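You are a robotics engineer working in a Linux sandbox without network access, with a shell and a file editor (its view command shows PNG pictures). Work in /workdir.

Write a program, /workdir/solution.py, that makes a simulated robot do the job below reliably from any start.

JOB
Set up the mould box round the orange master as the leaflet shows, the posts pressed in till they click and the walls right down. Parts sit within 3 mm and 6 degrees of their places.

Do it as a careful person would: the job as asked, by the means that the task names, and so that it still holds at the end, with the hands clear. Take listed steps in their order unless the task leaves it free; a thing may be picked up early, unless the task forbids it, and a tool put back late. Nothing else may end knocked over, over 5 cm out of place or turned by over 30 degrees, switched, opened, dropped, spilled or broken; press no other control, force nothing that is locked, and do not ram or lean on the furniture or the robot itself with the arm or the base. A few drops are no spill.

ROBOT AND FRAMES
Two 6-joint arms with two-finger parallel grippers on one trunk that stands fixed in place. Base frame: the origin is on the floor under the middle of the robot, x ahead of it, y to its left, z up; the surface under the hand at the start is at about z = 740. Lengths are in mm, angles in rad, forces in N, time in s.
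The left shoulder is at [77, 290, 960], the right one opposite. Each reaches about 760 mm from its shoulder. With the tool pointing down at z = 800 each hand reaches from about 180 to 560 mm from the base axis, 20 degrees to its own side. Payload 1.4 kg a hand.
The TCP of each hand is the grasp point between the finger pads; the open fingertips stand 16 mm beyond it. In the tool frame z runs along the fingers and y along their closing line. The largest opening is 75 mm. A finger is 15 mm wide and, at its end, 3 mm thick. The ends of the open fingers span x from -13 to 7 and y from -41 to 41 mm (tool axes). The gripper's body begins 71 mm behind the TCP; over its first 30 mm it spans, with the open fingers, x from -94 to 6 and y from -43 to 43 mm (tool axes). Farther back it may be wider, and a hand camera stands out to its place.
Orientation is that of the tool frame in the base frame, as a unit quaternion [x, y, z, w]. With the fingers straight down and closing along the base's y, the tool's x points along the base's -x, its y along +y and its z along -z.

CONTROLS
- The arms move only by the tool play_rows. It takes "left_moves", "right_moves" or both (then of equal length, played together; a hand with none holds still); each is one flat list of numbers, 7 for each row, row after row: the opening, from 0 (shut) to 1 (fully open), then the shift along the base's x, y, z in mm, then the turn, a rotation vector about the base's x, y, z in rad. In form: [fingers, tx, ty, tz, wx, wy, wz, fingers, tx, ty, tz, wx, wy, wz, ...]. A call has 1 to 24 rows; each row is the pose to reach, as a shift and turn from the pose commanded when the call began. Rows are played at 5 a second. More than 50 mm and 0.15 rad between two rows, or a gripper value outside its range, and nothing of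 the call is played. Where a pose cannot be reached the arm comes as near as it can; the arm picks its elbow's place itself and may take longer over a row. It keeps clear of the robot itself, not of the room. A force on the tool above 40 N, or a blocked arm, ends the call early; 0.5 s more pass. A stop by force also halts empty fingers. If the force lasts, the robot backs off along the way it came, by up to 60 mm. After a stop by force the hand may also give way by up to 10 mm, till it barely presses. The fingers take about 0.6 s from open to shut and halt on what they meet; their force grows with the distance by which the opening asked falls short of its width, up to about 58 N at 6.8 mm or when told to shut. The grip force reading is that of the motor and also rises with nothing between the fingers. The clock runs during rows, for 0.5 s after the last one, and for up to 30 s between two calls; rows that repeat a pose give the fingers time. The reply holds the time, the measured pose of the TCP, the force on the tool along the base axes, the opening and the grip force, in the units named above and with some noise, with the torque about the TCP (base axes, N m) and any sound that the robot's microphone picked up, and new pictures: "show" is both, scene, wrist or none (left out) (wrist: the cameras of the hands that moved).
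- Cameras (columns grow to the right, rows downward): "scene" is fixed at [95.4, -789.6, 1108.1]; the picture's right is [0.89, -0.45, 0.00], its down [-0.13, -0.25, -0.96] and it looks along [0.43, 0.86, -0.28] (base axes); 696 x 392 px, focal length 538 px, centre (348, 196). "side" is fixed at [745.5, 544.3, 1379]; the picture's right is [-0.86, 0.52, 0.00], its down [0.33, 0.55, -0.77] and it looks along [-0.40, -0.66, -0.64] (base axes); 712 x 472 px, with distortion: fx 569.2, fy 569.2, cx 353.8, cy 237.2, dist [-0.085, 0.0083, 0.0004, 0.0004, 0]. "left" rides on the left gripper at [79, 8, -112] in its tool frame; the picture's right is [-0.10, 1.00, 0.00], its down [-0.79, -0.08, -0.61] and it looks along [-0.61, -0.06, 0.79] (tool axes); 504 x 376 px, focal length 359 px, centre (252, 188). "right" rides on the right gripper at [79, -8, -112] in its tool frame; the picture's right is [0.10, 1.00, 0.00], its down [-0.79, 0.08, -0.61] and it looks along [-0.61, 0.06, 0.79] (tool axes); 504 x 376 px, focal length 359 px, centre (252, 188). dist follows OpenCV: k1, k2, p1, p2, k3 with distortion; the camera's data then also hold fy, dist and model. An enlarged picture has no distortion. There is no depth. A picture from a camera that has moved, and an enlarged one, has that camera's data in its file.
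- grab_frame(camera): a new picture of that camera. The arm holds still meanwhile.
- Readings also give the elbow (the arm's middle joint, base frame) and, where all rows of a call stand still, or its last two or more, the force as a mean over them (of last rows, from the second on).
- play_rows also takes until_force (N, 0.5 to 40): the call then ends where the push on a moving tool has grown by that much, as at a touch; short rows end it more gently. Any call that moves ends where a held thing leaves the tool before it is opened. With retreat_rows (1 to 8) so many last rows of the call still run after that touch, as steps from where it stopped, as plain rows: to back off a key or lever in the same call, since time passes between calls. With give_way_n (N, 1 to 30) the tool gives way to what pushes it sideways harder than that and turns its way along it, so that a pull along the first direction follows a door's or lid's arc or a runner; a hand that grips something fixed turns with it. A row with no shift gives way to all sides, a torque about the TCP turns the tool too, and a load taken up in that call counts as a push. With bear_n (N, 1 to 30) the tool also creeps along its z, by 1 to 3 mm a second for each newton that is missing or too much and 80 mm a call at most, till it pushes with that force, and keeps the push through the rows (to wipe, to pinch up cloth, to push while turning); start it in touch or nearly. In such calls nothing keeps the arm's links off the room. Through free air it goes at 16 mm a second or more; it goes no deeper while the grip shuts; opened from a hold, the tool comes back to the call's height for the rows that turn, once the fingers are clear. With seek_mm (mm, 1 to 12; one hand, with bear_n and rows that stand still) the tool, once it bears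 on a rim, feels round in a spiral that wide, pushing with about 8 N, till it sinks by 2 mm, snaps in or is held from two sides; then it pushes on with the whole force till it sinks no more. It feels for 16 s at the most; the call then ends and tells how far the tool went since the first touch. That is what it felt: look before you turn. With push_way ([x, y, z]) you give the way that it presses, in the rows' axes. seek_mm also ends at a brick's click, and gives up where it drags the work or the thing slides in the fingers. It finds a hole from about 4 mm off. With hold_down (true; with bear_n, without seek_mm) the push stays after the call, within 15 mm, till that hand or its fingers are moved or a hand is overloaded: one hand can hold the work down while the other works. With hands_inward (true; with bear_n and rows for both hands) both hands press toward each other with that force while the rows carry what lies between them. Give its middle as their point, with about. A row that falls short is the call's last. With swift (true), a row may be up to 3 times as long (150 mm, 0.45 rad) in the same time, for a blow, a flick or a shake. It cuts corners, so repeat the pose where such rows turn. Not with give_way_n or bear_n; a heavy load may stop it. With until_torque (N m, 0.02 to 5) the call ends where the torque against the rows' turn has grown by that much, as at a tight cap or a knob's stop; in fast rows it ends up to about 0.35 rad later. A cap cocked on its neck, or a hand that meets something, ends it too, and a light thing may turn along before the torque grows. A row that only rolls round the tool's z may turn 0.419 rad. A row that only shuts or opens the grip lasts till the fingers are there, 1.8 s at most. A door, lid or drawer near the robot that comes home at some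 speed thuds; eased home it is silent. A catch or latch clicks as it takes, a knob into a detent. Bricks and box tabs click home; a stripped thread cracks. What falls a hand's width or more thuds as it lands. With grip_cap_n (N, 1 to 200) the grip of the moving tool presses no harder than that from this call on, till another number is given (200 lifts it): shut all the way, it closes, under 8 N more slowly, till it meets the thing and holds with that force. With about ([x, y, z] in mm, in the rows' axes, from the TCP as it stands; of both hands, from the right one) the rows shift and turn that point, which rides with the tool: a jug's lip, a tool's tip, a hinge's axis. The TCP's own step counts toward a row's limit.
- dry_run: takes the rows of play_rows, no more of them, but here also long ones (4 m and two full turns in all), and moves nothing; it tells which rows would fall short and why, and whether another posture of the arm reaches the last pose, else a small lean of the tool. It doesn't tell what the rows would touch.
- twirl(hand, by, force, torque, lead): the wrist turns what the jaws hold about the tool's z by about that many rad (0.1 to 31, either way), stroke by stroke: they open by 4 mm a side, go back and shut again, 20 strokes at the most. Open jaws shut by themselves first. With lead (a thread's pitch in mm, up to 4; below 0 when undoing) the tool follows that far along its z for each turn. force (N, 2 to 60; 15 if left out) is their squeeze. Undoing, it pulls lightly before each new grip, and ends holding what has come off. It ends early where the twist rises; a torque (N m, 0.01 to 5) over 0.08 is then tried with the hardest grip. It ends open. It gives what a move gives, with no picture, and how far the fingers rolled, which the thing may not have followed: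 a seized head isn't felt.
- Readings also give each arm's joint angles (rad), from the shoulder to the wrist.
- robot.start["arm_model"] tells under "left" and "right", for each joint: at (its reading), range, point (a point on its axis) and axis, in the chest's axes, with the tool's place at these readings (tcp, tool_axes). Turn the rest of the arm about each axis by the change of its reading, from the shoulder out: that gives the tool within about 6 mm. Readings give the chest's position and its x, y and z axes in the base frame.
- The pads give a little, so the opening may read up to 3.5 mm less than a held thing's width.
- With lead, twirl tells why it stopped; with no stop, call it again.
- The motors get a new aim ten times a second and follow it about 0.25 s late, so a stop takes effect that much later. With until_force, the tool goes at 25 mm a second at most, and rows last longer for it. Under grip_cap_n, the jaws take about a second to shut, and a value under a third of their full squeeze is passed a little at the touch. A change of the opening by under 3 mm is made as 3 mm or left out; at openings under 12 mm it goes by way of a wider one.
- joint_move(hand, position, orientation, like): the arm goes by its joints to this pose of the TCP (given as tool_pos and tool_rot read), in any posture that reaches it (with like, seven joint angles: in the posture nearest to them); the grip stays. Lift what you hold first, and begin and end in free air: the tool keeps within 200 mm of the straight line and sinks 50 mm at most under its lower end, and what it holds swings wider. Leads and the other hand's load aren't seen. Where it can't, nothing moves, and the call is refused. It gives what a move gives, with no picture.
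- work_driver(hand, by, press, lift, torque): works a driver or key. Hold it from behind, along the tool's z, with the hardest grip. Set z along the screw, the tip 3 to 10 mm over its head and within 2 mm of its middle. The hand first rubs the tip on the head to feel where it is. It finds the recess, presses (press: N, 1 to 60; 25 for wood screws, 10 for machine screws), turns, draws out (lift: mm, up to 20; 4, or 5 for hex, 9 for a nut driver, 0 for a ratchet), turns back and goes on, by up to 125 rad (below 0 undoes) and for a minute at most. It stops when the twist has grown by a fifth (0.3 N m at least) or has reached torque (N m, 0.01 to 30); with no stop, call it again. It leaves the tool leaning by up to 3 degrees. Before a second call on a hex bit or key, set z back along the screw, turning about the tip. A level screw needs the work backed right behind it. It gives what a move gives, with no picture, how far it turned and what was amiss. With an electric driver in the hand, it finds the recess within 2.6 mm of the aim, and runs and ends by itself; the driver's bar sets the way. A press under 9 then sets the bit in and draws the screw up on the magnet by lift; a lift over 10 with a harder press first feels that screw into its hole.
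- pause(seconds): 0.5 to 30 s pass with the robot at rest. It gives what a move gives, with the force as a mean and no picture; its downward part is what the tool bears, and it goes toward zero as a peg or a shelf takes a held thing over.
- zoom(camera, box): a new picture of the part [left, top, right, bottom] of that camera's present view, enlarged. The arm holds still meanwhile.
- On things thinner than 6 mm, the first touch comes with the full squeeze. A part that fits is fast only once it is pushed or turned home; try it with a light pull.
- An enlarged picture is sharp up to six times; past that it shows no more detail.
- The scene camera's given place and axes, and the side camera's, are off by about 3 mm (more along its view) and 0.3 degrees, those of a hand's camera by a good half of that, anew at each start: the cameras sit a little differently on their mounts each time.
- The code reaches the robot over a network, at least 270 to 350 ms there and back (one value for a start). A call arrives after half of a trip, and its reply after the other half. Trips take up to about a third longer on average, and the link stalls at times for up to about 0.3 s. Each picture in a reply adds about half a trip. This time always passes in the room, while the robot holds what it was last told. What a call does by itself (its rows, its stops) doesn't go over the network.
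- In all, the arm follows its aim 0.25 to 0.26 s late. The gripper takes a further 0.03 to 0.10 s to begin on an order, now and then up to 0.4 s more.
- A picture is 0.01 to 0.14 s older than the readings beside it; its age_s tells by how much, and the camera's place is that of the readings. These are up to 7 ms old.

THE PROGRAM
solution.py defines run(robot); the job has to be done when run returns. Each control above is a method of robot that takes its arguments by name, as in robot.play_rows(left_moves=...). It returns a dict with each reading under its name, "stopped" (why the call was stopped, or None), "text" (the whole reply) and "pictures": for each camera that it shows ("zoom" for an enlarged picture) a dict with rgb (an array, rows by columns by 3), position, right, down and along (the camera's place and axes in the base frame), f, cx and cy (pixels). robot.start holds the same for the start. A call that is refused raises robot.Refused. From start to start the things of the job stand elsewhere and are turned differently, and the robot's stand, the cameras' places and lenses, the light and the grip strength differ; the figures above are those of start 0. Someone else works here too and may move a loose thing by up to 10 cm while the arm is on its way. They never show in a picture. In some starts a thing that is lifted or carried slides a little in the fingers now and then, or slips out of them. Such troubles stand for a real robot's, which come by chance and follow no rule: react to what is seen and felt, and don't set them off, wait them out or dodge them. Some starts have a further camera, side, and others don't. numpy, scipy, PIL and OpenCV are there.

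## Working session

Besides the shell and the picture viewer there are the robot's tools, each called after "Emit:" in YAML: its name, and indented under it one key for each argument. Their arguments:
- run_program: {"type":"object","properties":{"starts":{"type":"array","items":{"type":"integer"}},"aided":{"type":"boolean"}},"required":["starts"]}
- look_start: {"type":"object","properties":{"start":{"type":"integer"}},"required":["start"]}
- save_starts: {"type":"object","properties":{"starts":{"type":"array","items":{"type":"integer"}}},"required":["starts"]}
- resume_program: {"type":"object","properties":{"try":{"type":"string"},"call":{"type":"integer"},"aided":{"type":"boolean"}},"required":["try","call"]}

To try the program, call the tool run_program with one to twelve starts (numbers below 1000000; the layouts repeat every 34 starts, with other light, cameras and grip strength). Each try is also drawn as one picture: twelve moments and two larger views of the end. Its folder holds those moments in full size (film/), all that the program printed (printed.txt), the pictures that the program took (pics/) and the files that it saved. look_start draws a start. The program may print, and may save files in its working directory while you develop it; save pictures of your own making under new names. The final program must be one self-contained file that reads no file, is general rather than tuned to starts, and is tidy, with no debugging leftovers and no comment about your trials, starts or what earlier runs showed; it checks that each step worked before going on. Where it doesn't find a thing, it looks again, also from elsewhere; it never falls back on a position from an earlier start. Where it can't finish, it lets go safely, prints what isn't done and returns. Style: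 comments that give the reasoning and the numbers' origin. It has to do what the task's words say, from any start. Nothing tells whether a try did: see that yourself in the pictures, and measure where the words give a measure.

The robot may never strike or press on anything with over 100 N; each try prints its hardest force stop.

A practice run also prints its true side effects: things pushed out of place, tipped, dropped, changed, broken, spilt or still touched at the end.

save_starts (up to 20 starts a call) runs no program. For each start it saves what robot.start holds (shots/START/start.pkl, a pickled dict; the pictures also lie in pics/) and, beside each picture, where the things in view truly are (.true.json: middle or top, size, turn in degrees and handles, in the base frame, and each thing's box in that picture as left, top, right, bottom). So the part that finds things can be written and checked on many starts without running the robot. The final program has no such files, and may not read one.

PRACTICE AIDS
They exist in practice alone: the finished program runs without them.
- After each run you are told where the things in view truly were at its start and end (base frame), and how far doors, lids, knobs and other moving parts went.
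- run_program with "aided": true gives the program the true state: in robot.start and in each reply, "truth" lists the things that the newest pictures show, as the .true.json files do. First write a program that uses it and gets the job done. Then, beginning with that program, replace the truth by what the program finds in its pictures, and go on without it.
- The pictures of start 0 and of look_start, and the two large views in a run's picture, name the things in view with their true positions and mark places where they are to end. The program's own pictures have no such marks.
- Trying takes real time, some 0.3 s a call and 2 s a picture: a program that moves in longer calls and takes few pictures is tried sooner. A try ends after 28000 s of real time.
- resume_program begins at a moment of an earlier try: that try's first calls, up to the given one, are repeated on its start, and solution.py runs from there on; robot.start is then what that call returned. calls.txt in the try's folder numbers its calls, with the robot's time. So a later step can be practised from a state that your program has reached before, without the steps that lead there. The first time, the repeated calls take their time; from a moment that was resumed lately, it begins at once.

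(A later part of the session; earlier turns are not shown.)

Emit:
run_program:
  starts: [80,81,82,83,84,85,86,87,88,89,90,91]
  aided: true

```text
start 80: the program ran to its end; ended at 1405 s after 805 calls; force stops 0; side effects: none; picture: runs/016_start80/film.png
truly, at the start (base frame, mm): mould base plate middle [461.0, -16.0, 752.0], turned 170.0 degrees; fluted master model middle [690.0, 116.0, 756.0], turned -43.0 degrees; long white wall middle [456.0, -181.0, 774.0], turned -109.0 degrees; notched blue wall middle [502.0, -196.0, 774.0], turned -109.0 degrees; long white wall middle [547.0, -212.0, 774.0], turned -109.0 degrees; notched blue wall middle [593.0, -227.0, 774.0], turned -109.0 degrees; yellow bridge bar middle [734.0, -240.0, 749.0], turned -126.0 degrees; red pouring funnel middle [418.0, 129.0, 763.0], turned -168.0 degrees; slotted corner post middle [397.0, 275.0, 750.0], turned 34.0 degrees; slotted corner post middle [527.0, 132.0, 783.0], turned -96.0 degrees; slotted corner post middle [504.0, 329.0, 750.0], turned 84.0 degrees; slotted corner post middle [578.0, 126.0, 783.0], turned -96.0 degrees; post holder middle [555.0, 155.0, 750.0], turned -96.0 degrees; wall holder middle [525.0, -204.0, 750.0], turned -109.0 degrees; small orange stud middle [491.0, -378.0, 760.0], turned -90.0 degrees; funnel holder middle [616.0, 255.0, 752.0], turned -90.0 degrees
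truly, at the end (base frame, mm): mould base plate middle [461.0, -16.0, 752.0], turned 170.0 degrees; fluted master model middle [460.0, -16.0, 772.0], turned 8.0 degrees; long white wall middle [468.0, 25.0, 782.0], turned 170.0 degrees; notched blue wall middle [515.0, -26.0, 782.0], turned -100.0 degrees; long white wall middle [453.0, -58.0, 782.0], turned 170.0 degrees; notched blue wall middle [406.0, -7.0, 782.0], turned -100.0 degrees; yellow bridge bar middle [734.0, -240.0, 749.0], turned -126.0 degrees; red pouring funnel middle [418.0, 129.0, 763.0], turned -168.0 degrees; slotted corner post middle [414.0, 35.0, 780.0], turned -10.0 degrees; slotted corner post middle [522.0, 16.0, 780.0], turned -100.0 degrees; slotted corner post middle [399.0, -48.0, 780.0], turned 170.0 degrees; slotted corner post middle [508.0, -67.0, 780.0], turned -100.0 degrees; funnel holder middle [616.0, 255.0, 752.0], turned -90.0 degrees; post holder middle [554.0, 155.0, 750.0], turned -97.0 degrees; large teal stud middle [491.0, -420.0, 760.0], turned -90.0 degrees; small orange stud middle [491.0, -462.0, 760.0], turned -90.0 degrees
cal 14 1.6 [array([-0.6,  0.2, -0.3, -0. , -0.5,  3. ]), array([ 0.6,  0.3, -0.2,  1.5,  1.8, -1.1])]
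TROUBLE Moved no way was found to move a bridge 534
TROUBLE Moved no way was found to move a bridge 590
TROUBLE Moved no way was found to move a bridge 644
TROUBLE Moved no way was found to move a bridge 698
TROUBLE Moved no way was found to move a bridge 753
TROUBLE Moved no way was found to move a bridge 806
GAVE UP
built 9
cpu 135 s, wall 901 s, 805 calls {'play_rows': [405, 355.9], 'joint_move': [2, 0.4], 'grab_frame': [216, 123.3], 'zoom': [182, 111.1]}

start 81: the program ran to its end; ended at 807 s after 460 calls; force stops 0; side effects: mould post is still touched; picture: runs/016_start81/film.png
truly, at the start (base frame, mm): mould base plate middle [560.0, -39.0, 752.0], turned 72.0 degrees; fluted master model middle [354.0, -134.0, 756.0], turned 123.0 degrees; long white wall middle [473.0, -235.0, 774.0], turned -110.0 degrees; notched blue wall middle [518.0, -251.0, 774.0], turned -110.0 degrees; long white wall middle [564.0, -267.0, 774.0], turned -110.0 degrees; notched blue wall middle [609.0, -284.0, 774.0], turned -110.0 degrees; yellow bridge bar middle [480.0, 294.0, 749.0], turned 90.0 degrees; red pouring funnel middle [552.0, 347.0, 763.0], turned 102.0 degrees; slotted corner post middle [409.0, 231.0, 750.0], turned -16.0 degrees; slotted corner post middle [350.0, 132.0, 750.0], turned -117.0 degrees; slotted corner post middle [496.0, 160.0, 783.0], turned -90.0 degrees; slotted corner post middle [496.0, 108.0, 783.0], turned -90.0 degrees; large teal stud middle [441.0, -470.0, 760.0], turned -90.0 degrees; small orange stud middle [441.0, -428.0, 760.0], turned -90.0 degrees; small orange stud middle [441.0, -512.0, 760.0], turned -90.0 degrees; stud holder middle [462.0, -470.0, 749.0], turned -90.0 degrees
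truly, at the end (base frame, mm): mould base plate middle [287.0, 384.0, 902.0], turned 124.0 degrees; fluted master model middle [354.0, -134.0, 756.0], turned 123.0 degrees; long white wall middle [473.0, -235.0, 774.0], turned -110.0 degrees; notched blue wall middle [518.0, -251.0, 774.0], turned -110.0 degrees; long white wall middle [564.0, -267.0, 774.0], turned -110.0 degrees; notched blue wall middle [609.0, -284.0, 774.0], turned -110.0 degrees; yellow bridge bar middle [480.0, 294.0, 749.0], turned 90.0 degrees; red pouring funnel middle [552.0, 347.0, 763.0], turned 102.0 degrees; slotted corner post middle [409.0, 231.0, 750.0], turned -16.0 degrees; slotted corner post middle [350.0, 132.0, 750.0], turned -117.0 degrees; slotted corner post middle [492.0, 166.0, 783.0], turned -93.0 degrees; slotted corner post middle [297.0, 457.0, 914.0], turned -57.0 degrees; post holder middle [465.0, 141.0, 750.0], turned -93.0 degrees; wall holder middle [541.0, -259.0, 750.0], turned -110.0 degrees; funnel holder middle [566.0, 205.0, 752.0], turned -90.0 degrees; teal t-shirt middle [371.0, 689.0, 766.0], its own corners (two of the hem, then the upper outer ends) [[389.0, 681.0, 741.0], [355.0, 740.0, 741.0], [333.0, 776.0, 745.0], [437.0, 616.0, 741.0]], the middle of its top edge [370.0, 804.0, 741.0], 24% lying open
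cal 14 1.4 [array([ 0.3,  0.3, -0.6,  1.3, -0.5,  2.6]), array([ 0.3, -0.1, -0.4, -1.3,  0.2, -4.2])]
TROUBLE Trouble the left arm stopped: stopped in row 10 (left hand): the arm was blocked; the commanded pose is now the measur 217
TROUBLE Trouble the left arm stopped: stopped in row 10 (left hand): the arm was blocked; the commanded pose is now the measur 292
TROUBLE Trouble the left arm stopped: stopped in row 11 (left hand): the arm was blocked; the commanded pose is now the measur 363
TROUBLE Trouble the left arm stopped: stopped in row 12 (left hand): the arm was blocked; the commanded pose is now the measur 439
TROUBLE Moved the plate isn't where it was 448
TROUBLE Trouble the base plate isn't seen 461
GAVE UP
built 0
cpu 68 s, wall 562 s, 460 calls {'play_rows': [236, 220.0], 'joint_move': [9, 3.6], 'grab_frame': [106, 59.1], 'zoom': [109, 64.7]}

start 82: the program ran to its end; ended at 1575 s after 844 calls; force stops 0; side effects: none; picture: runs/016_start82/film.png
truly, at the start (base frame, mm): mould base plate middle [390.0, 48.0, 752.0], turned -165.0 degrees; fluted master model middle [562.0, 92.0, 756.0], turned 113.0 degrees; long white wall middle [341.0, -140.0, 774.0], turned -112.0 degrees; notched blue wall middle [386.0, -158.0, 774.0], turned -112.0 degrees; long white wall middle [430.0, -176.0, 774.0], turned -112.0 degrees; notched blue wall middle [475.0, -194.0, 774.0], turned -112.0 degrees; yellow bridge bar middle [625.0, 165.0, 749.0], turned -93.0 degrees; red pouring funnel middle [534.0, 435.0, 763.0], turned 62.0 degrees; slotted corner post middle [357.0, 295.0, 750.0], turned 53.0 degrees; slotted corner post middle [335.0, 229.0, 750.0], turned -156.0 degrees; slotted corner post middle [478.0, 319.0, 750.0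], turned 176.0 degrees; slotted corner post middle [478.0, 214.0, 783.0], turned -90.0 degrees; wall holder middle [408.0, -167.0, 750.0], turned -112.0 degrees; post holder middle [452.0, 240.0, 750.0], turned -90.0 degrees; funnel holder middle [566.0, 305.0, 752.0], turned -90.0 degrees; small orange stud middle [441.0, -328.0, 760.0], turned -90.0 degrees
truly, at the end (base frame, mm): mould base plate middle [390.0, 48.0, 752.0], turned -165.0 degrees; fluted master model middle [389.0, 48.0, 772.0], turned 158.0 degrees; long white wall middle [400.0, 7.0, 782.0], turned -165.0 degrees; notched blue wall middle [336.0, 35.0, 782.0], turned -75.0 degrees; long white wall middle [379.0, 88.0, 782.0], turned -165.0 degrees; notched blue wall middle [443.0, 63.0, 782.0], turned -75.0 degrees; yellow bridge bar middle [389.0, 49.0, 805.0], turned 15.0 degrees; red pouring funnel middle [388.0, 49.0, 822.0], turned 15.0 degrees; slotted corner post middle [326.0, 75.0, 780.0], turned 104.0 degrees; slotted corner post middle [432.0, 103.0, 780.0], turned 105.0 degrees; slotted corner post middle [347.0, -6.0, 780.0], turned 105.0 degrees; slotted corner post middle [454.0, 21.0, 780.0], turned -165.0 degrees; wall holder middle [407.0, -167.0, 750.0], turned -112.0 degrees; post holder middle [452.0, 240.0, 750.0], turned -90.0 degrees; small orange stud middle [441.0, -328.0, 760.0], turned -90.0 degrees; small orange stud middle [483.0, -328.0, 760.0], turned -90.0 degrees
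cal 14 1.1 [array([-0.4, -0.1, -0.4,  1.9, -2.1,  3.2]), array([ 0.2,  0.4, -0.4, -0.5,  1.3, -6.1])]
TROUBLE Moved the blue wall didn't stay in its place 598
TROUBLE Trouble the left arm stopped: stopped in row 7 (left hand): the held thing left the tool; the commanded pose is now th 747
built 11
cpu 139 s, wall 958 s, 844 calls {'play_rows': [433, 413.6], 'joint_move': [4, 1.0], 'grab_frame': [197, 105.0], 'zoom': [210, 122.7]}

start 83: the program ran to its end; ended at 1514 s after 862 calls; force stops 0; side effects: none; picture: runs/016_start83/film.png
truly, at the start (base frame, mm): mould base plate middle [366.0, 9.0, 752.0], turned 176.0 degrees; fluted master model middle [594.0, 1.0, 756.0], turned -83.0 degrees; long white wall middle [380.0, -183.0, 774.0], turned -119.0 degrees; notched blue wall middle [422.0, -206.0, 774.0], turned -119.0 degrees; long white wall middle [464.0, -229.0, 774.0], turned -119.0 degrees; notched blue wall middle [506.0, -252.0, 774.0], turned -119.0 degrees; yellow bridge bar middle [613.0, -125.0, 749.0], turned -112.0 degrees; red pouring funnel middle [708.0, 290.0, 763.0], turned 158.0 degrees; slotted corner post middle [343.0, 234.0, 750.0], turned -13.0 degrees; slotted corner post middle [371.0, 189.0, 750.0], turned 177.0 degrees; slotted corner post middle [486.0, 185.0, 783.0], turned -104.0 degrees; slotted corner post middle [473.0, 134.0, 783.0], turned -104.0 degrees; wall holder middle [443.0, -218.0, 750.0], turned -119.0 degrees; small orange stud middle [441.0, -378.0, 760.0], turned -90.0 degrees; small orange stud middle [483.0, -378.0, 760.0], turned -90.0 degrees; large teal stud middle [441.0, -420.0, 760.0], turned -90.0 degrees
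truly, at the end (base frame, mm): mould base plate middle [366.0, 9.0, 752.0], turned 176.0 degrees; fluted master model middle [366.0, 10.0, 772.0], turned -162.0 degrees; long white wall middle [369.0, 51.0, 782.0], turned 176.0 degrees; notched blue wall middle [421.0, 6.0, 782.0], turned -94.0 degrees; long white wall middle [363.0, -33.0, 782.0], turned 176.0 degrees; notched blue wall middle [311.0, 13.0, 782.0], turned -94.0 degrees; yellow bridge bar middle [366.0, 10.0, 805.0], turned 176.0 degrees; red pouring funnel middle [366.0, 10.0, 822.0], turned 154.0 degrees; slotted corner post middle [314.0, 55.0, 780.0], turned 86.0 degrees; slotted corner post middle [309.0, -29.0, 780.0], turned 176.0 degrees; slotted corner post middle [418.0, -36.0, 780.0], turned -94.0 degrees; slotted corner post middle [424.0, 47.0, 780.0], turned -94.0 degrees; post holder middle [453.0, 166.0, 750.0], turned -104.0 degrees; wall holder middle [443.0, -218.0, 750.0], turned -119.0 degrees; small orange stud middle [441.0, -378.0, 760.0], turned -90.0 degrees; small orange stud middle [483.0, -378.0, 760.0], turned -90.0 degrees
cal 14 1.7 [array([-0.9,  0.3, -0.3, -0.8, -1.3, -0.8]), array([-0.2,  0.3, -0.5,  0.1, -0.5, -3.5])]
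TROUBLE Trouble the left arm stopped: stopped in row 6 (left hand): the held thing left the tool; the commanded pose is now th 382
built 11
cpu 144 s, wall 964 s, 862 calls {'play_rows': [412, 384.2], 'joint_move': [3, 0.8], 'grab_frame': [188, 100.6], 'zoom': [259, 146.4]}

start 84: the program ran to its end; ended at 1342 s after 729 calls; force stops 0; side effects: none; picture: runs/016_start84/film.png
truly, at the start (base frame, mm): mould base plate middle [491.0, 58.0, 752.0], turned -114.0 degrees; fluted master model middle [341.0, -16.0, 756.0], turned -70.0 degrees; long white wall middle [389.0, -128.0, 774.0], turned -100.0 degrees; notched blue wall middle [436.0, -136.0, 774.0], turned -100.0 degrees; long white wall middle [483.0, -144.0, 774.0], turned -100.0 degrees; notched blue wall middle [530.0, -152.0, 774.0], turned -100.0 degrees; yellow bridge bar middle [650.0, 39.0, 749.0], turned 69.0 degrees; red pouring funnel middle [577.0, 397.0, 763.0], turned -67.0 degrees; slotted corner post middle [372.0, 302.0, 750.0], turned 41.0 degrees; slotted corner post middle [366.0, 258.0, 750.0], turned 160.0 degrees; slotted corner post middle [472.0, 346.0, 750.0], turned -79.0 degrees; slotted corner post middle [478.0, 211.0, 783.0], turned -95.0 degrees; small orange stud middle [441.0, -412.0, 760.0], turned -90.0 degrees; large teal stud middle [441.0, -370.0, 760.0], turned -90.0 degrees; small orange stud middle [441.0, -328.0, 760.0], turned -90.0 degrees; large teal stud middle [483.0, -412.0, 760.0], turned -90.0 degrees
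truly, at the end (base frame, mm): mould base plate middle [491.0, 58.0, 752.0], turned -114.0 degrees; fluted master model middle [490.0, 58.0, 772.0], turned 176.0 degrees; long white wall middle [529.0, 40.0, 782.0], turned -114.0 degrees; notched blue wall middle [468.0, 8.0, 782.0], turned 156.0 degrees; long white wall middle [452.0, 75.0, 782.0], turned -114.0 degrees; notched blue wall middle [513.0, 108.0, 782.0], turned -24.0 degrees; yellow bridge bar middle [490.0, 59.0, 805.0], turned -114.0 degrees; red pouring funnel middle [490.0, 59.0, 822.0], turned -106.0 degrees; slotted corner post middle [475.0, 125.0, 780.0], turned 66.0 degrees; slotted corner post middle [430.0, 25.0, 780.0], turned 156.0 degrees; slotted corner post middle [506.0, -10.0, 780.0], turned 66.0 degrees; slotted corner post middle [552.0, 91.0, 780.0], turned -114.0 degrees; post holder middle [453.0, 239.0, 750.0], turned -95.0 degrees; wall holder middle [459.0, -140.0, 750.0], turned -100.0 degrees; funnel holder middle [566.0, 305.0, 752.0], turned -90.0 degrees; mould box leaflet middle [811.0, 73.0, 873.0], turned -90.0 degrees
cal 14 1.3 [array([-0.3,  0.1, -0.5, -1.5, -1.6,  2.9]), array([ 0.4, -0. , -0.3,  0.6,  0.8, -2.7])]
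built 11
cpu 111 s, wall 856 s, 729 calls {'play_rows': [377, 367.1], 'joint_move': [2, 0.4], 'grab_frame': [152, 84.3], 'zoom': [198, 112.5]}

start 85: the program ran to its end; ended at 1343 s after 748 calls; force stops 0; side effects: none; picture: runs/016_start85/film.png
truly, at the start (base frame, mm): mould base plate middle [506.0, 110.0, 752.0], turned 180.0 degrees; fluted master model middle [608.0, 243.0, 756.0], turned 160.0 degrees; long white wall middle [391.0, -45.0, 774.0], turned -110.0 degrees; notched blue wall middle [436.0, -62.0, 774.0], turned -110.0 degrees; long white wall middle [481.0, -79.0, 774.0], turned -110.0 degrees; notched blue wall middle [526.0, -95.0, 774.0], turned -110.0 degrees; yellow bridge bar middle [662.0, 43.0, 749.0], turned 82.0 degrees; red pouring funnel middle [687.0, 462.0, 763.0], turned 97.0 degrees; slotted corner post middle [417.0, 337.0, 750.0], turned 17.0 degrees; slotted corner post middle [385.0, 268.0, 750.0], turned 66.0 degrees; slotted corner post middle [495.0, 389.0, 750.0], turned 87.0 degrees; slotted corner post middle [528.0, 264.0, 783.0], turned -90.0 degrees; small orange stud middle [491.0, -362.0, 760.0], turned -90.0 degrees; post holder middle [502.0, 290.0, 750.0], turned -90.0 degrees; large teal stud middle [491.0, -320.0, 760.0], turned -90.0 degrees; small orange stud middle [491.0, -278.0, 760.0], turned -90.0 degrees
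truly, at the end (base frame, mm): mould base plate middle [506.0, 110.0, 752.0], turned 180.0 degrees; fluted master model middle [506.0, 111.0, 772.0], turned 160.0 degrees; long white wall middle [506.0, 68.0, 782.0], turned -1.0 degrees; notched blue wall middle [561.0, 110.0, 782.0], turned -91.0 degrees; long white wall middle [506.0, 152.0, 782.0], turned -1.0 degrees; notched blue wall middle [451.0, 111.0, 782.0], turned -90.0 degrees; yellow bridge bar middle [505.0, 110.0, 805.0], turned 179.0 degrees; red pouring funnel middle [505.0, 109.0, 822.0], turned 96.0 degrees; slotted corner post middle [451.0, 69.0, 780.0], turned 179.0 degrees; slotted corner post middle [561.0, 152.0, 780.0], turned -179.0 degrees; slotted corner post middle [451.0, 153.0, 780.0], turned 90.0 degrees; slotted corner post middle [561.0, 68.0, 780.0], turned -90.0 degrees; post holder middle [501.0, 290.0, 750.0], turned -90.0 degrees; wall holder middle [459.0, -71.0, 750.0], turned -110.0 degrees; funnel holder middle [616.0, 355.0, 752.0], turned -90.0 degrees; small orange stud middle [491.0, -278.0, 760.0], turned -90.0 degrees
cal 14 1.1 [array([ 0.3, -0.2, -0.6, -2.1,  0.6,  3. ]), array([ 0.4,  0.1, -0.3, -0.6,  1.6,  2.9])]
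TROUBLE Trouble the bridge lies otherwise than it did 682
built 11
cpu 135 s, wall 908 s, 748 calls {'play_rows': [377, 367.0], 'joint_move': [2, 0.4], 'grab_frame': [151, 87.4], 'zoom': [218, 131.6]}

start 86: the program ran to its end; ended at 1057 s after 612 calls; force stops 0; side effects: none; picture: runs/016_start86/film.png
truly, at the start (base frame, mm): mould base plate middle [349.0, 4.0, 752.0], turned 3.0 degrees; fluted master model middle [435.0, 304.0, 756.0], turned 47.0 degrees; long white wall middle [467.0, -166.0, 774.0], turned -118.0 degrees; notched blue wall middle [510.0, -188.0, 774.0], turned -118.0 degrees; long white wall middle [552.0, -210.0, 774.0], turned -118.0 degrees; notched blue wall middle [595.0, -233.0, 774.0], turned -118.0 degrees; yellow bridge bar middle [581.0, 62.0, 749.0], turned -2.0 degrees; red pouring funnel middle [612.0, 137.0, 763.0], turned -86.0 degrees; slotted corner post middle [329.0, 183.0, 750.0], turned -162.0 degrees; slotted corner post middle [358.0, 118.0, 750.0], turned -13.0 degrees; slotted corner post middle [478.0, 216.0, 783.0], turned -90.0 degrees; slotted corner post middle [478.0, 164.0, 783.0], turned -90.0 degrees; post holder middle [452.0, 190.0, 750.0], turned -90.0 degrees; small orange stud middle [441.0, -462.0, 760.0], turned -90.0 degrees; large teal stud middle [441.0, -420.0, 760.0], turned -90.0 degrees; small orange stud middle [441.0, -378.0, 760.0], turned -90.0 degrees
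truly, at the end (base frame, mm): mould base plate middle [349.0, 4.0, 752.0], turned 3.0 degrees; fluted master model middle [349.0, 5.0, 772.0], turned 50.0 degrees; long white wall middle [347.0, 46.0, 782.0], turned -177.0 degrees; notched blue wall middle [294.0, 2.0, 782.0], turned -87.0 degrees; long white wall middle [351.0, -37.0, 782.0], turned -177.0 degrees; notched blue wall middle [404.0, 8.0, 782.0], turned -87.0 degrees; yellow bridge bar middle [349.0, 5.0, 805.0], turned 3.0 degrees; red pouring funnel middle [348.0, 5.0, 822.0], turned -68.0 degrees; slotted corner post middle [297.0, -40.0, 780.0], turned 93.0 degrees; slotted corner post middle [292.0, 43.0, 780.0], turned 3.0 degrees; slotted corner post middle [402.0, 49.0, 780.0], turned -87.0 degrees; slotted corner post middle [407.0, -35.0, 780.0], turned -177.0 degrees; post holder middle [452.0, 190.0, 750.0], turned -90.0 degrees; wall holder middle [531.0, -199.0, 750.0], turned -118.0 degrees; small orange stud middle [441.0, -378.0, 760.0], turned -90.0 degrees; funnel holder middle [566.0, 255.0, 752.0], turned -90.0 degrees
cal 14 2.0 [array([-0. ,  0.1, -0.6,  1.1,  0.6,  1. ]), array([-0.2,  0.4, -0.1,  2.4,  0. , -1.4])]
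built 11
cpu 99 s, wall 753 s, 612 calls {'play_rows': [307, 307.2], 'joint_move': [3, 0.7], 'grab_frame': [128, 70.2], 'zoom': [174, 101.0]}

start 87: the program ran to its end; ended at 1165 s after 656 calls; force stops 0; side effects: none; picture: runs/016_start87/film.png
truly, at the start (base frame, mm): mould base plate middle [369.0, -19.0, 752.0], turned 11.0 degrees; fluted master model middle [665.0, 190.0, 756.0], turned 57.0 degrees; long white wall middle [325.0, -269.0, 774.0], turned -62.0 degrees; notched blue wall middle [367.0, -246.0, 774.0], turned -62.0 degrees; long white wall middle [409.0, -223.0, 774.0], turned -62.0 degrees; notched blue wall middle [452.0, -200.0, 774.0], turned -62.0 degrees; yellow bridge bar middle [586.0, -103.0, 749.0], turned 98.0 degrees; red pouring funnel middle [647.0, 14.0, 763.0], turned -103.0 degrees; slotted corner post middle [348.0, 130.0, 750.0], turned -167.0 degrees; slotted corner post middle [437.0, 155.0, 783.0], turned -91.0 degrees; slotted corner post middle [490.0, 206.0, 783.0], turned -91.0 degrees; slotted corner post middle [489.0, 154.0, 783.0], turned -91.0 degrees; wall holder middle [388.0, -235.0, 750.0], turned -62.0 degrees; small orange stud middle [441.0, -428.0, 760.0], turned -90.0 degrees; teal t-shirt middle [371.0, 689.0, 766.0], its own corners (two of the hem, then the upper outer ends) [[389.0, 681.0, 741.0], [355.0, 740.0, 741.0], [333.0, 776.0, 745.0], [437.0, 616.0, 741.0]], the middle of its top edge [371.0, 804.0, 741.0], 24% lying open; small orange stud middle [483.0, -428.0, 760.0], turned -90.0 degrees
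truly, at the end (base frame, mm): mould base plate middle [369.0, -19.0, 752.0], turned 11.0 degrees; fluted master model middle [369.0, -18.0, 772.0], turned 37.0 degrees; long white wall middle [376.0, -60.0, 782.0], turned 11.0 degrees; notched blue wall middle [423.0, -9.0, 782.0], turned 101.0 degrees; long white wall middle [361.0, 22.0, 782.0], turned 10.0 degrees; notched blue wall middle [315.0, -28.0, 782.0], turned 101.0 degrees; yellow bridge bar middle [368.0, -18.0, 805.0], turned -170.0 degrees; red pouring funnel middle [368.0, -17.0, 822.0], turned -48.0 degrees; slotted corner post middle [323.0, -70.0, 780.0], turned 100.0 degrees; slotted corner post middle [415.0, 33.0, 780.0], turned -80.0 degrees; slotted corner post middle [307.0, 12.0, 780.0], turned 11.0 degrees; slotted corner post middle [431.0, -50.0, 780.0], turned -169.0 degrees; wall holder middle [388.0, -235.0, 750.0], turned -62.0 degrees; post holder middle [462.0, 180.0, 750.0], turned -92.0 degrees; small orange stud middle [441.0, -428.0, 760.0], turned -90.0 degrees; small orange stud middle [483.0, -428.0, 760.0], turned -90.0 degrees
cal 14 2.0 [array([-0.1,  0.2, -0.7, -2.2, -0.3,  0.7]), array([ 0.3,  0.1, -0.1,  1.7,  1. , -0.4])]
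built 11
cpu 108 s, wall 823 s, 656 calls {'play_rows': [343, 354.5], 'joint_move': [2, 0.4], 'grab_frame': [147, 80.6], 'zoom': [164, 94.8]}

start 88: the program ran to its end; ended at 1912 s after 1173 calls; force stops 0; side effects: none; picture: runs/016_start88/film.png
truly, at the start (base frame, mm): mould base plate middle [469.0, 10.0, 752.0], turned -90.0 degrees; fluted master model middle [603.0, 4.0, 756.0], turned -88.0 degrees; long white wall middle [461.0, -222.0, 774.0], turned -86.0 degrees; notched blue wall middle [509.0, -219.0, 774.0], turned -86.0 degrees; long white wall middle [556.0, -216.0, 774.0], turned -86.0 degrees; notched blue wall middle [604.0, -213.0, 774.0], turned -86.0 degrees; yellow bridge bar middle [292.0, 18.0, 749.0], turned 21.0 degrees; red pouring funnel middle [454.0, 291.0, 763.0], turned 89.0 degrees; slotted corner post middle [351.0, 264.0, 750.0], turned 177.0 degrees; slotted corner post middle [333.0, 189.0, 750.0], turned 161.0 degrees; slotted corner post middle [480.0, 210.0, 783.0], turned -82.0 degrees; slotted corner post middle [487.0, 159.0, 783.0], turned -82.0 degrees; post holder middle [458.0, 181.0, 750.0], turned -82.0 degrees; small orange stud middle [441.0, -462.0, 760.0], turned -90.0 degrees; large teal stud middle [441.0, -420.0, 760.0], turned -90.0 degrees; small orange stud middle [441.0, -378.0, 760.0], turned -90.0 degrees
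truly, at the end (base frame, mm): mould base plate middle [469.0, 10.0, 752.0], turned -90.0 degrees; fluted master model middle [468.0, 10.0, 772.0], turned -133.0 degrees; long white wall middle [511.0, 10.0, 782.0], turned -90.0 degrees; notched blue wall middle [469.0, -45.0, 782.0], turned 180.0 degrees; long white wall middle [427.0, 10.0, 782.0], turned -90.0 degrees; notched blue wall middle [469.0, 65.0, 782.0], turned -180.0 degrees; yellow bridge bar middle [468.0, 11.0, 805.0], turned 90.0 degrees; red pouring funnel middle [468.0, 11.0, 822.0], turned 59.0 degrees; slotted corner post middle [427.0, 65.0, 780.0], turned -180.0 degrees; slotted corner post middle [427.0, -45.0, 780.0], turned 0.0 degrees; slotted corner post middle [511.0, 65.0, 780.0], turned -180.0 degrees; slotted corner post middle [511.0, -45.0, 780.0], turned -90.0 degrees; post holder middle [457.0, 181.0, 750.0], turned -82.0 degrees; wall holder middle [535.0, -218.0, 750.0], turned -86.0 degrees; funnel holder middle [566.0, 255.0, 752.0], turned -90.0 degrees; mould box leaflet middle [772.0, 77.0, 873.0], turned -82.0 degrees
cal 14 1.1 [array([ 0.4, -0.4,  0.2,  1. ,  1.3, -2.5]), array([ 0. ,  0.4, -1.4, -3.7, -1.1, -2.4])]
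TROUBLE Trouble the left arm stopped: stopped in row 5 (left hand): the held thing left the tool; the commanded pose is now th 313
TROUBLE Trouble the right arm stopped: stopped in row 7 (right hand): the held thing left the tool; the commanded pose is now  551
built 11
cpu 206 s, wall 1192 s, 1173 calls {'play_rows': [483, 420.7], 'joint_move': [6, 1.5], 'grab_frame': [252, 126.5], 'zoom': [432, 228.4]}

start 89: the program ran to its end; ended at 1437 s after 788 calls; force stops 0; side effects: none; picture: runs/016_start89/film.png
truly, at the start (base frame, mm): mould base plate middle [392.0, 46.0, 752.0], turned -23.0 degrees; fluted master model middle [586.0, 53.0, 756.0], turned 145.0 degrees; long white wall middle [371.0, -195.0, 774.0], turned -65.0 degrees; notched blue wall middle [415.0, -174.0, 774.0], turned -65.0 degrees; long white wall middle [458.0, -154.0, 774.0], turned -65.0 degrees; notched blue wall middle [502.0, -133.0, 774.0], turned -65.0 degrees; yellow bridge bar middle [648.0, 217.0, 749.0], turned 75.0 degrees; red pouring funnel middle [289.0, 198.0, 763.0], turned 142.0 degrees; slotted corner post middle [393.0, 355.0, 750.0], turned 139.0 degrees; slotted corner post middle [432.0, 207.0, 783.0], turned -86.0 degrees; slotted corner post middle [449.0, 318.0, 750.0], turned -1.0 degrees; slotted corner post middle [484.0, 211.0, 783.0], turned -86.0 degrees; small orange stud middle [441.0, -412.0, 760.0], turned -90.0 degrees; large teal stud middle [441.0, -370.0, 760.0], turned -90.0 degrees; small orange stud middle [441.0, -328.0, 760.0], turned -90.0 degrees; large teal stud middle [483.0, -412.0, 760.0], turned -90.0 degrees
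truly, at the end (base frame, mm): mould base plate middle [392.0, 46.0, 752.0], turned -23.0 degrees; fluted master model middle [392.0, 47.0, 772.0], turned 151.0 degrees; long white wall middle [408.0, 85.0, 782.0], turned -23.0 degrees; notched blue wall middle [443.0, 25.0, 782.0], turned 67.0 degrees; long white wall middle [376.0, 8.0, 782.0], turned -23.0 degrees; notched blue wall middle [342.0, 68.0, 782.0], turned 67.0 degrees; yellow bridge bar middle [392.0, 47.0, 805.0], turned -23.0 degrees; red pouring funnel middle [391.0, 47.0, 822.0], turned 13.0 degrees; slotted corner post middle [358.0, 107.0, 780.0], turned 157.0 degrees; slotted corner post middle [426.0, -14.0, 780.0], turned 67.0 degrees; slotted corner post middle [325.0, 30.0, 780.0], turned 67.0 degrees; slotted corner post middle [459.0, 63.0, 780.0], turned -113.0 degrees; post holder middle [455.0, 235.0, 750.0], turned -86.0 degrees; wall holder middle [436.0, -164.0, 750.0], turned -65.0 degrees; small orange stud middle [441.0, -328.0, 760.0], turned -90.0 degrees; funnel holder middle [566.0, 305.0, 752.0], turned -90.0 degrees
cal 14 1.4 [array([ 0.1, -0.1, -0.2, -0.2,  0.6,  0.1]), array([0.3, 0.1, 0.3, 0.5, 2. , 0.6])]
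TROUBLE Moved no way was found to move a bridge 602
TROUBLE Moved no way was found to move a bridge 662
built 11
cpu 127 s, wall 915 s, 788 calls {'play_rows': [402, 378.6], 'joint_move': [2, 0.4], 'grab_frame': [188, 106.7], 'zoom': [196, 123.3]}

start 90: the program ran to its end; ended at 1103 s after 606 calls; force stops 0; side effects: none; picture: runs/016_start90/film.png
truly, at the start (base frame, mm): mould base plate middle [479.0, 19.0, 752.0], turned -104.0 degrees; fluted master model middle [624.0, -27.0, 756.0], turned -173.0 degrees; long white wall middle [468.0, -157.0, 774.0], turned -101.0 degrees; notched blue wall middle [515.0, -166.0, 774.0], turned -101.0 degrees; long white wall middle [562.0, -175.0, 774.0], turned -101.0 degrees; notched blue wall middle [609.0, -185.0, 774.0], turned -101.0 degrees; yellow bridge bar middle [643.0, 134.0, 749.0], turned 85.0 degrees; red pouring funnel middle [263.0, 165.0, 763.0], turned -13.0 degrees; slotted corner post middle [360.0, 263.0, 750.0], turned 101.0 degrees; slotted corner post middle [349.0, 95.0, 750.0], turned -113.0 degrees; slotted corner post middle [484.0, 258.0, 783.0], turned -84.0 degrees; slotted corner post middle [489.0, 207.0, 783.0], turned -84.0 degrees; small orange stud middle [441.0, -462.0, 760.0], turned -90.0 degrees; large teal stud middle [441.0, -420.0, 760.0], turned -90.0 degrees; small orange stud middle [441.0, -378.0, 760.0], turned -90.0 degrees; stud holder middle [462.0, -420.0, 749.0], turned -90.0 degrees
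truly, at the end (base frame, mm): mould base plate middle [479.0, 19.0, 752.0], turned -104.0 degrees; fluted master model middle [478.0, 19.0, 772.0], turned 172.0 degrees; long white wall middle [519.0, 8.0, 782.0], turned -105.0 degrees; notched blue wall middle [492.0, 73.0, 782.0], turned 166.0 degrees; long white wall middle [438.0, 30.0, 782.0], turned -105.0 degrees; notched blue wall middle [464.0, -34.0, 782.0], turned 166.0 degrees; yellow bridge bar middle [478.0, 20.0, 805.0], turned 76.0 degrees; red pouring funnel middle [477.0, 21.0, 822.0], turned 62.0 degrees; slotted corner post middle [452.0, 83.0, 780.0], turned 166.0 degrees; slotted corner post middle [424.0, -24.0, 780.0], turned 166.0 degrees; slotted corner post middle [533.0, 62.0, 780.0], turned -104.0 degrees; slotted corner post middle [506.0, -45.0, 780.0], turned -104.0 degrees; wall holder middle [538.0, -171.0, 750.0], turned -101.0 degrees; post holder middle [459.0, 230.0, 750.0], turned -84.0 degrees; funnel holder middle [566.0, 255.0, 752.0], turned -90.0 degrees; mould box leaflet middle [804.0, 46.0, 873.0], turned -90.0 degrees
cal 14 1.4 [array([ 0.2,  0.3, -0.1,  1. ,  0.4,  3.5]), array([-0.5,  0.5, -0. ,  0.8, -1.4, -0.5])]
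built 11
cpu 102 s, wall 761 s, 606 calls {'play_rows': [309, 311.5], 'joint_move': [2, 0.4], 'grab_frame': [132, 76.4], 'zoom': [163, 96.6]}

start 91: the program ran to its end; ended at 1136 s after 625 calls; force stops 0; side effects: none; picture: runs/016_start91/film.png
truly, at the start (base frame, mm): mould base plate middle [362.0, 40.0, 752.0], turned -172.0 degrees; fluted master model middle [620.0, 157.0, 756.0], turned -21.0 degrees; long white wall middle [440.0, -192.0, 774.0], turned -97.0 degrees; notched blue wall middle [488.0, -197.0, 774.0], turned -97.0 degrees; long white wall middle [536.0, -203.0, 774.0], turned -97.0 degrees; notched blue wall middle [583.0, -209.0, 774.0], turned -97.0 degrees; yellow bridge bar middle [548.0, -32.0, 749.0], turned -115.0 degrees; red pouring funnel middle [640.0, -1.0, 763.0], turned -170.0 degrees; slotted corner post middle [340.0, 207.0, 750.0], turned -54.0 degrees; slotted corner post middle [426.0, 164.0, 783.0], turned -90.0 degrees; slotted corner post middle [452.0, 307.0, 750.0], turned -39.0 degrees; slotted corner post middle [478.0, 164.0, 783.0], turned -90.0 degrees; small orange stud middle [441.0, -462.0, 760.0], turned -90.0 degrees; large teal stud middle [441.0, -420.0, 760.0], turned -90.0 degrees; small orange stud middle [441.0, -378.0, 760.0], turned -90.0 degrees; post holder middle [452.0, 190.0, 750.0], turned -90.0 degrees
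truly, at the end (base frame, mm): mould base plate middle [362.0, 40.0, 752.0], turned -172.0 degrees; fluted master model middle [361.0, 41.0, 772.0], turned 2.0 degrees; long white wall middle [367.0, -2.0, 782.0], turned -172.0 degrees; notched blue wall middle [307.0, 33.0, 782.0], turned -82.0 degrees; long white wall middle [356.0, 81.0, 782.0], turned -172.0 degrees; notched blue wall middle [416.0, 48.0, 782.0], turned -82.0 degrees; yellow bridge bar middle [361.0, 41.0, 805.0], turned -172.0 degrees; red pouring funnel middle [362.0, 41.0, 822.0], turned -131.0 degrees; slotted corner post middle [302.0, 74.0, 780.0], turned 98.0 degrees; slotted corner post middle [411.0, 89.0, 780.0], turned -172.0 degrees; slotted corner post middle [313.0, -9.0, 780.0], turned -82.0 degrees; slotted corner post middle [422.0, 6.0, 780.0], turned -172.0 degrees; post holder middle [452.0, 190.0, 750.0], turned -90.0 degrees; wall holder middle [512.0, -200.0, 750.0], turned -97.0 degrees; funnel holder middle [566.0, 255.0, 752.0], turned -90.0 degrees; yellow centre cover middle [579.0, -365.0, 745.0], turned -90.0 degrees
cal 14 1.6 [array([-0.6,  0.8, -1.2,  4.1, -2. , -0.3]), array([-0.8,  1.1, -0.5, -2.3, -1.9, -0.2])]
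built 11
cpu 102 s, wall 775 s, 625 calls {'play_rows': [323, 317.9], 'joint_move': [2, 0.4], 'grab_frame': [134, 73.5], 'zoom': [166, 96.8]}
```

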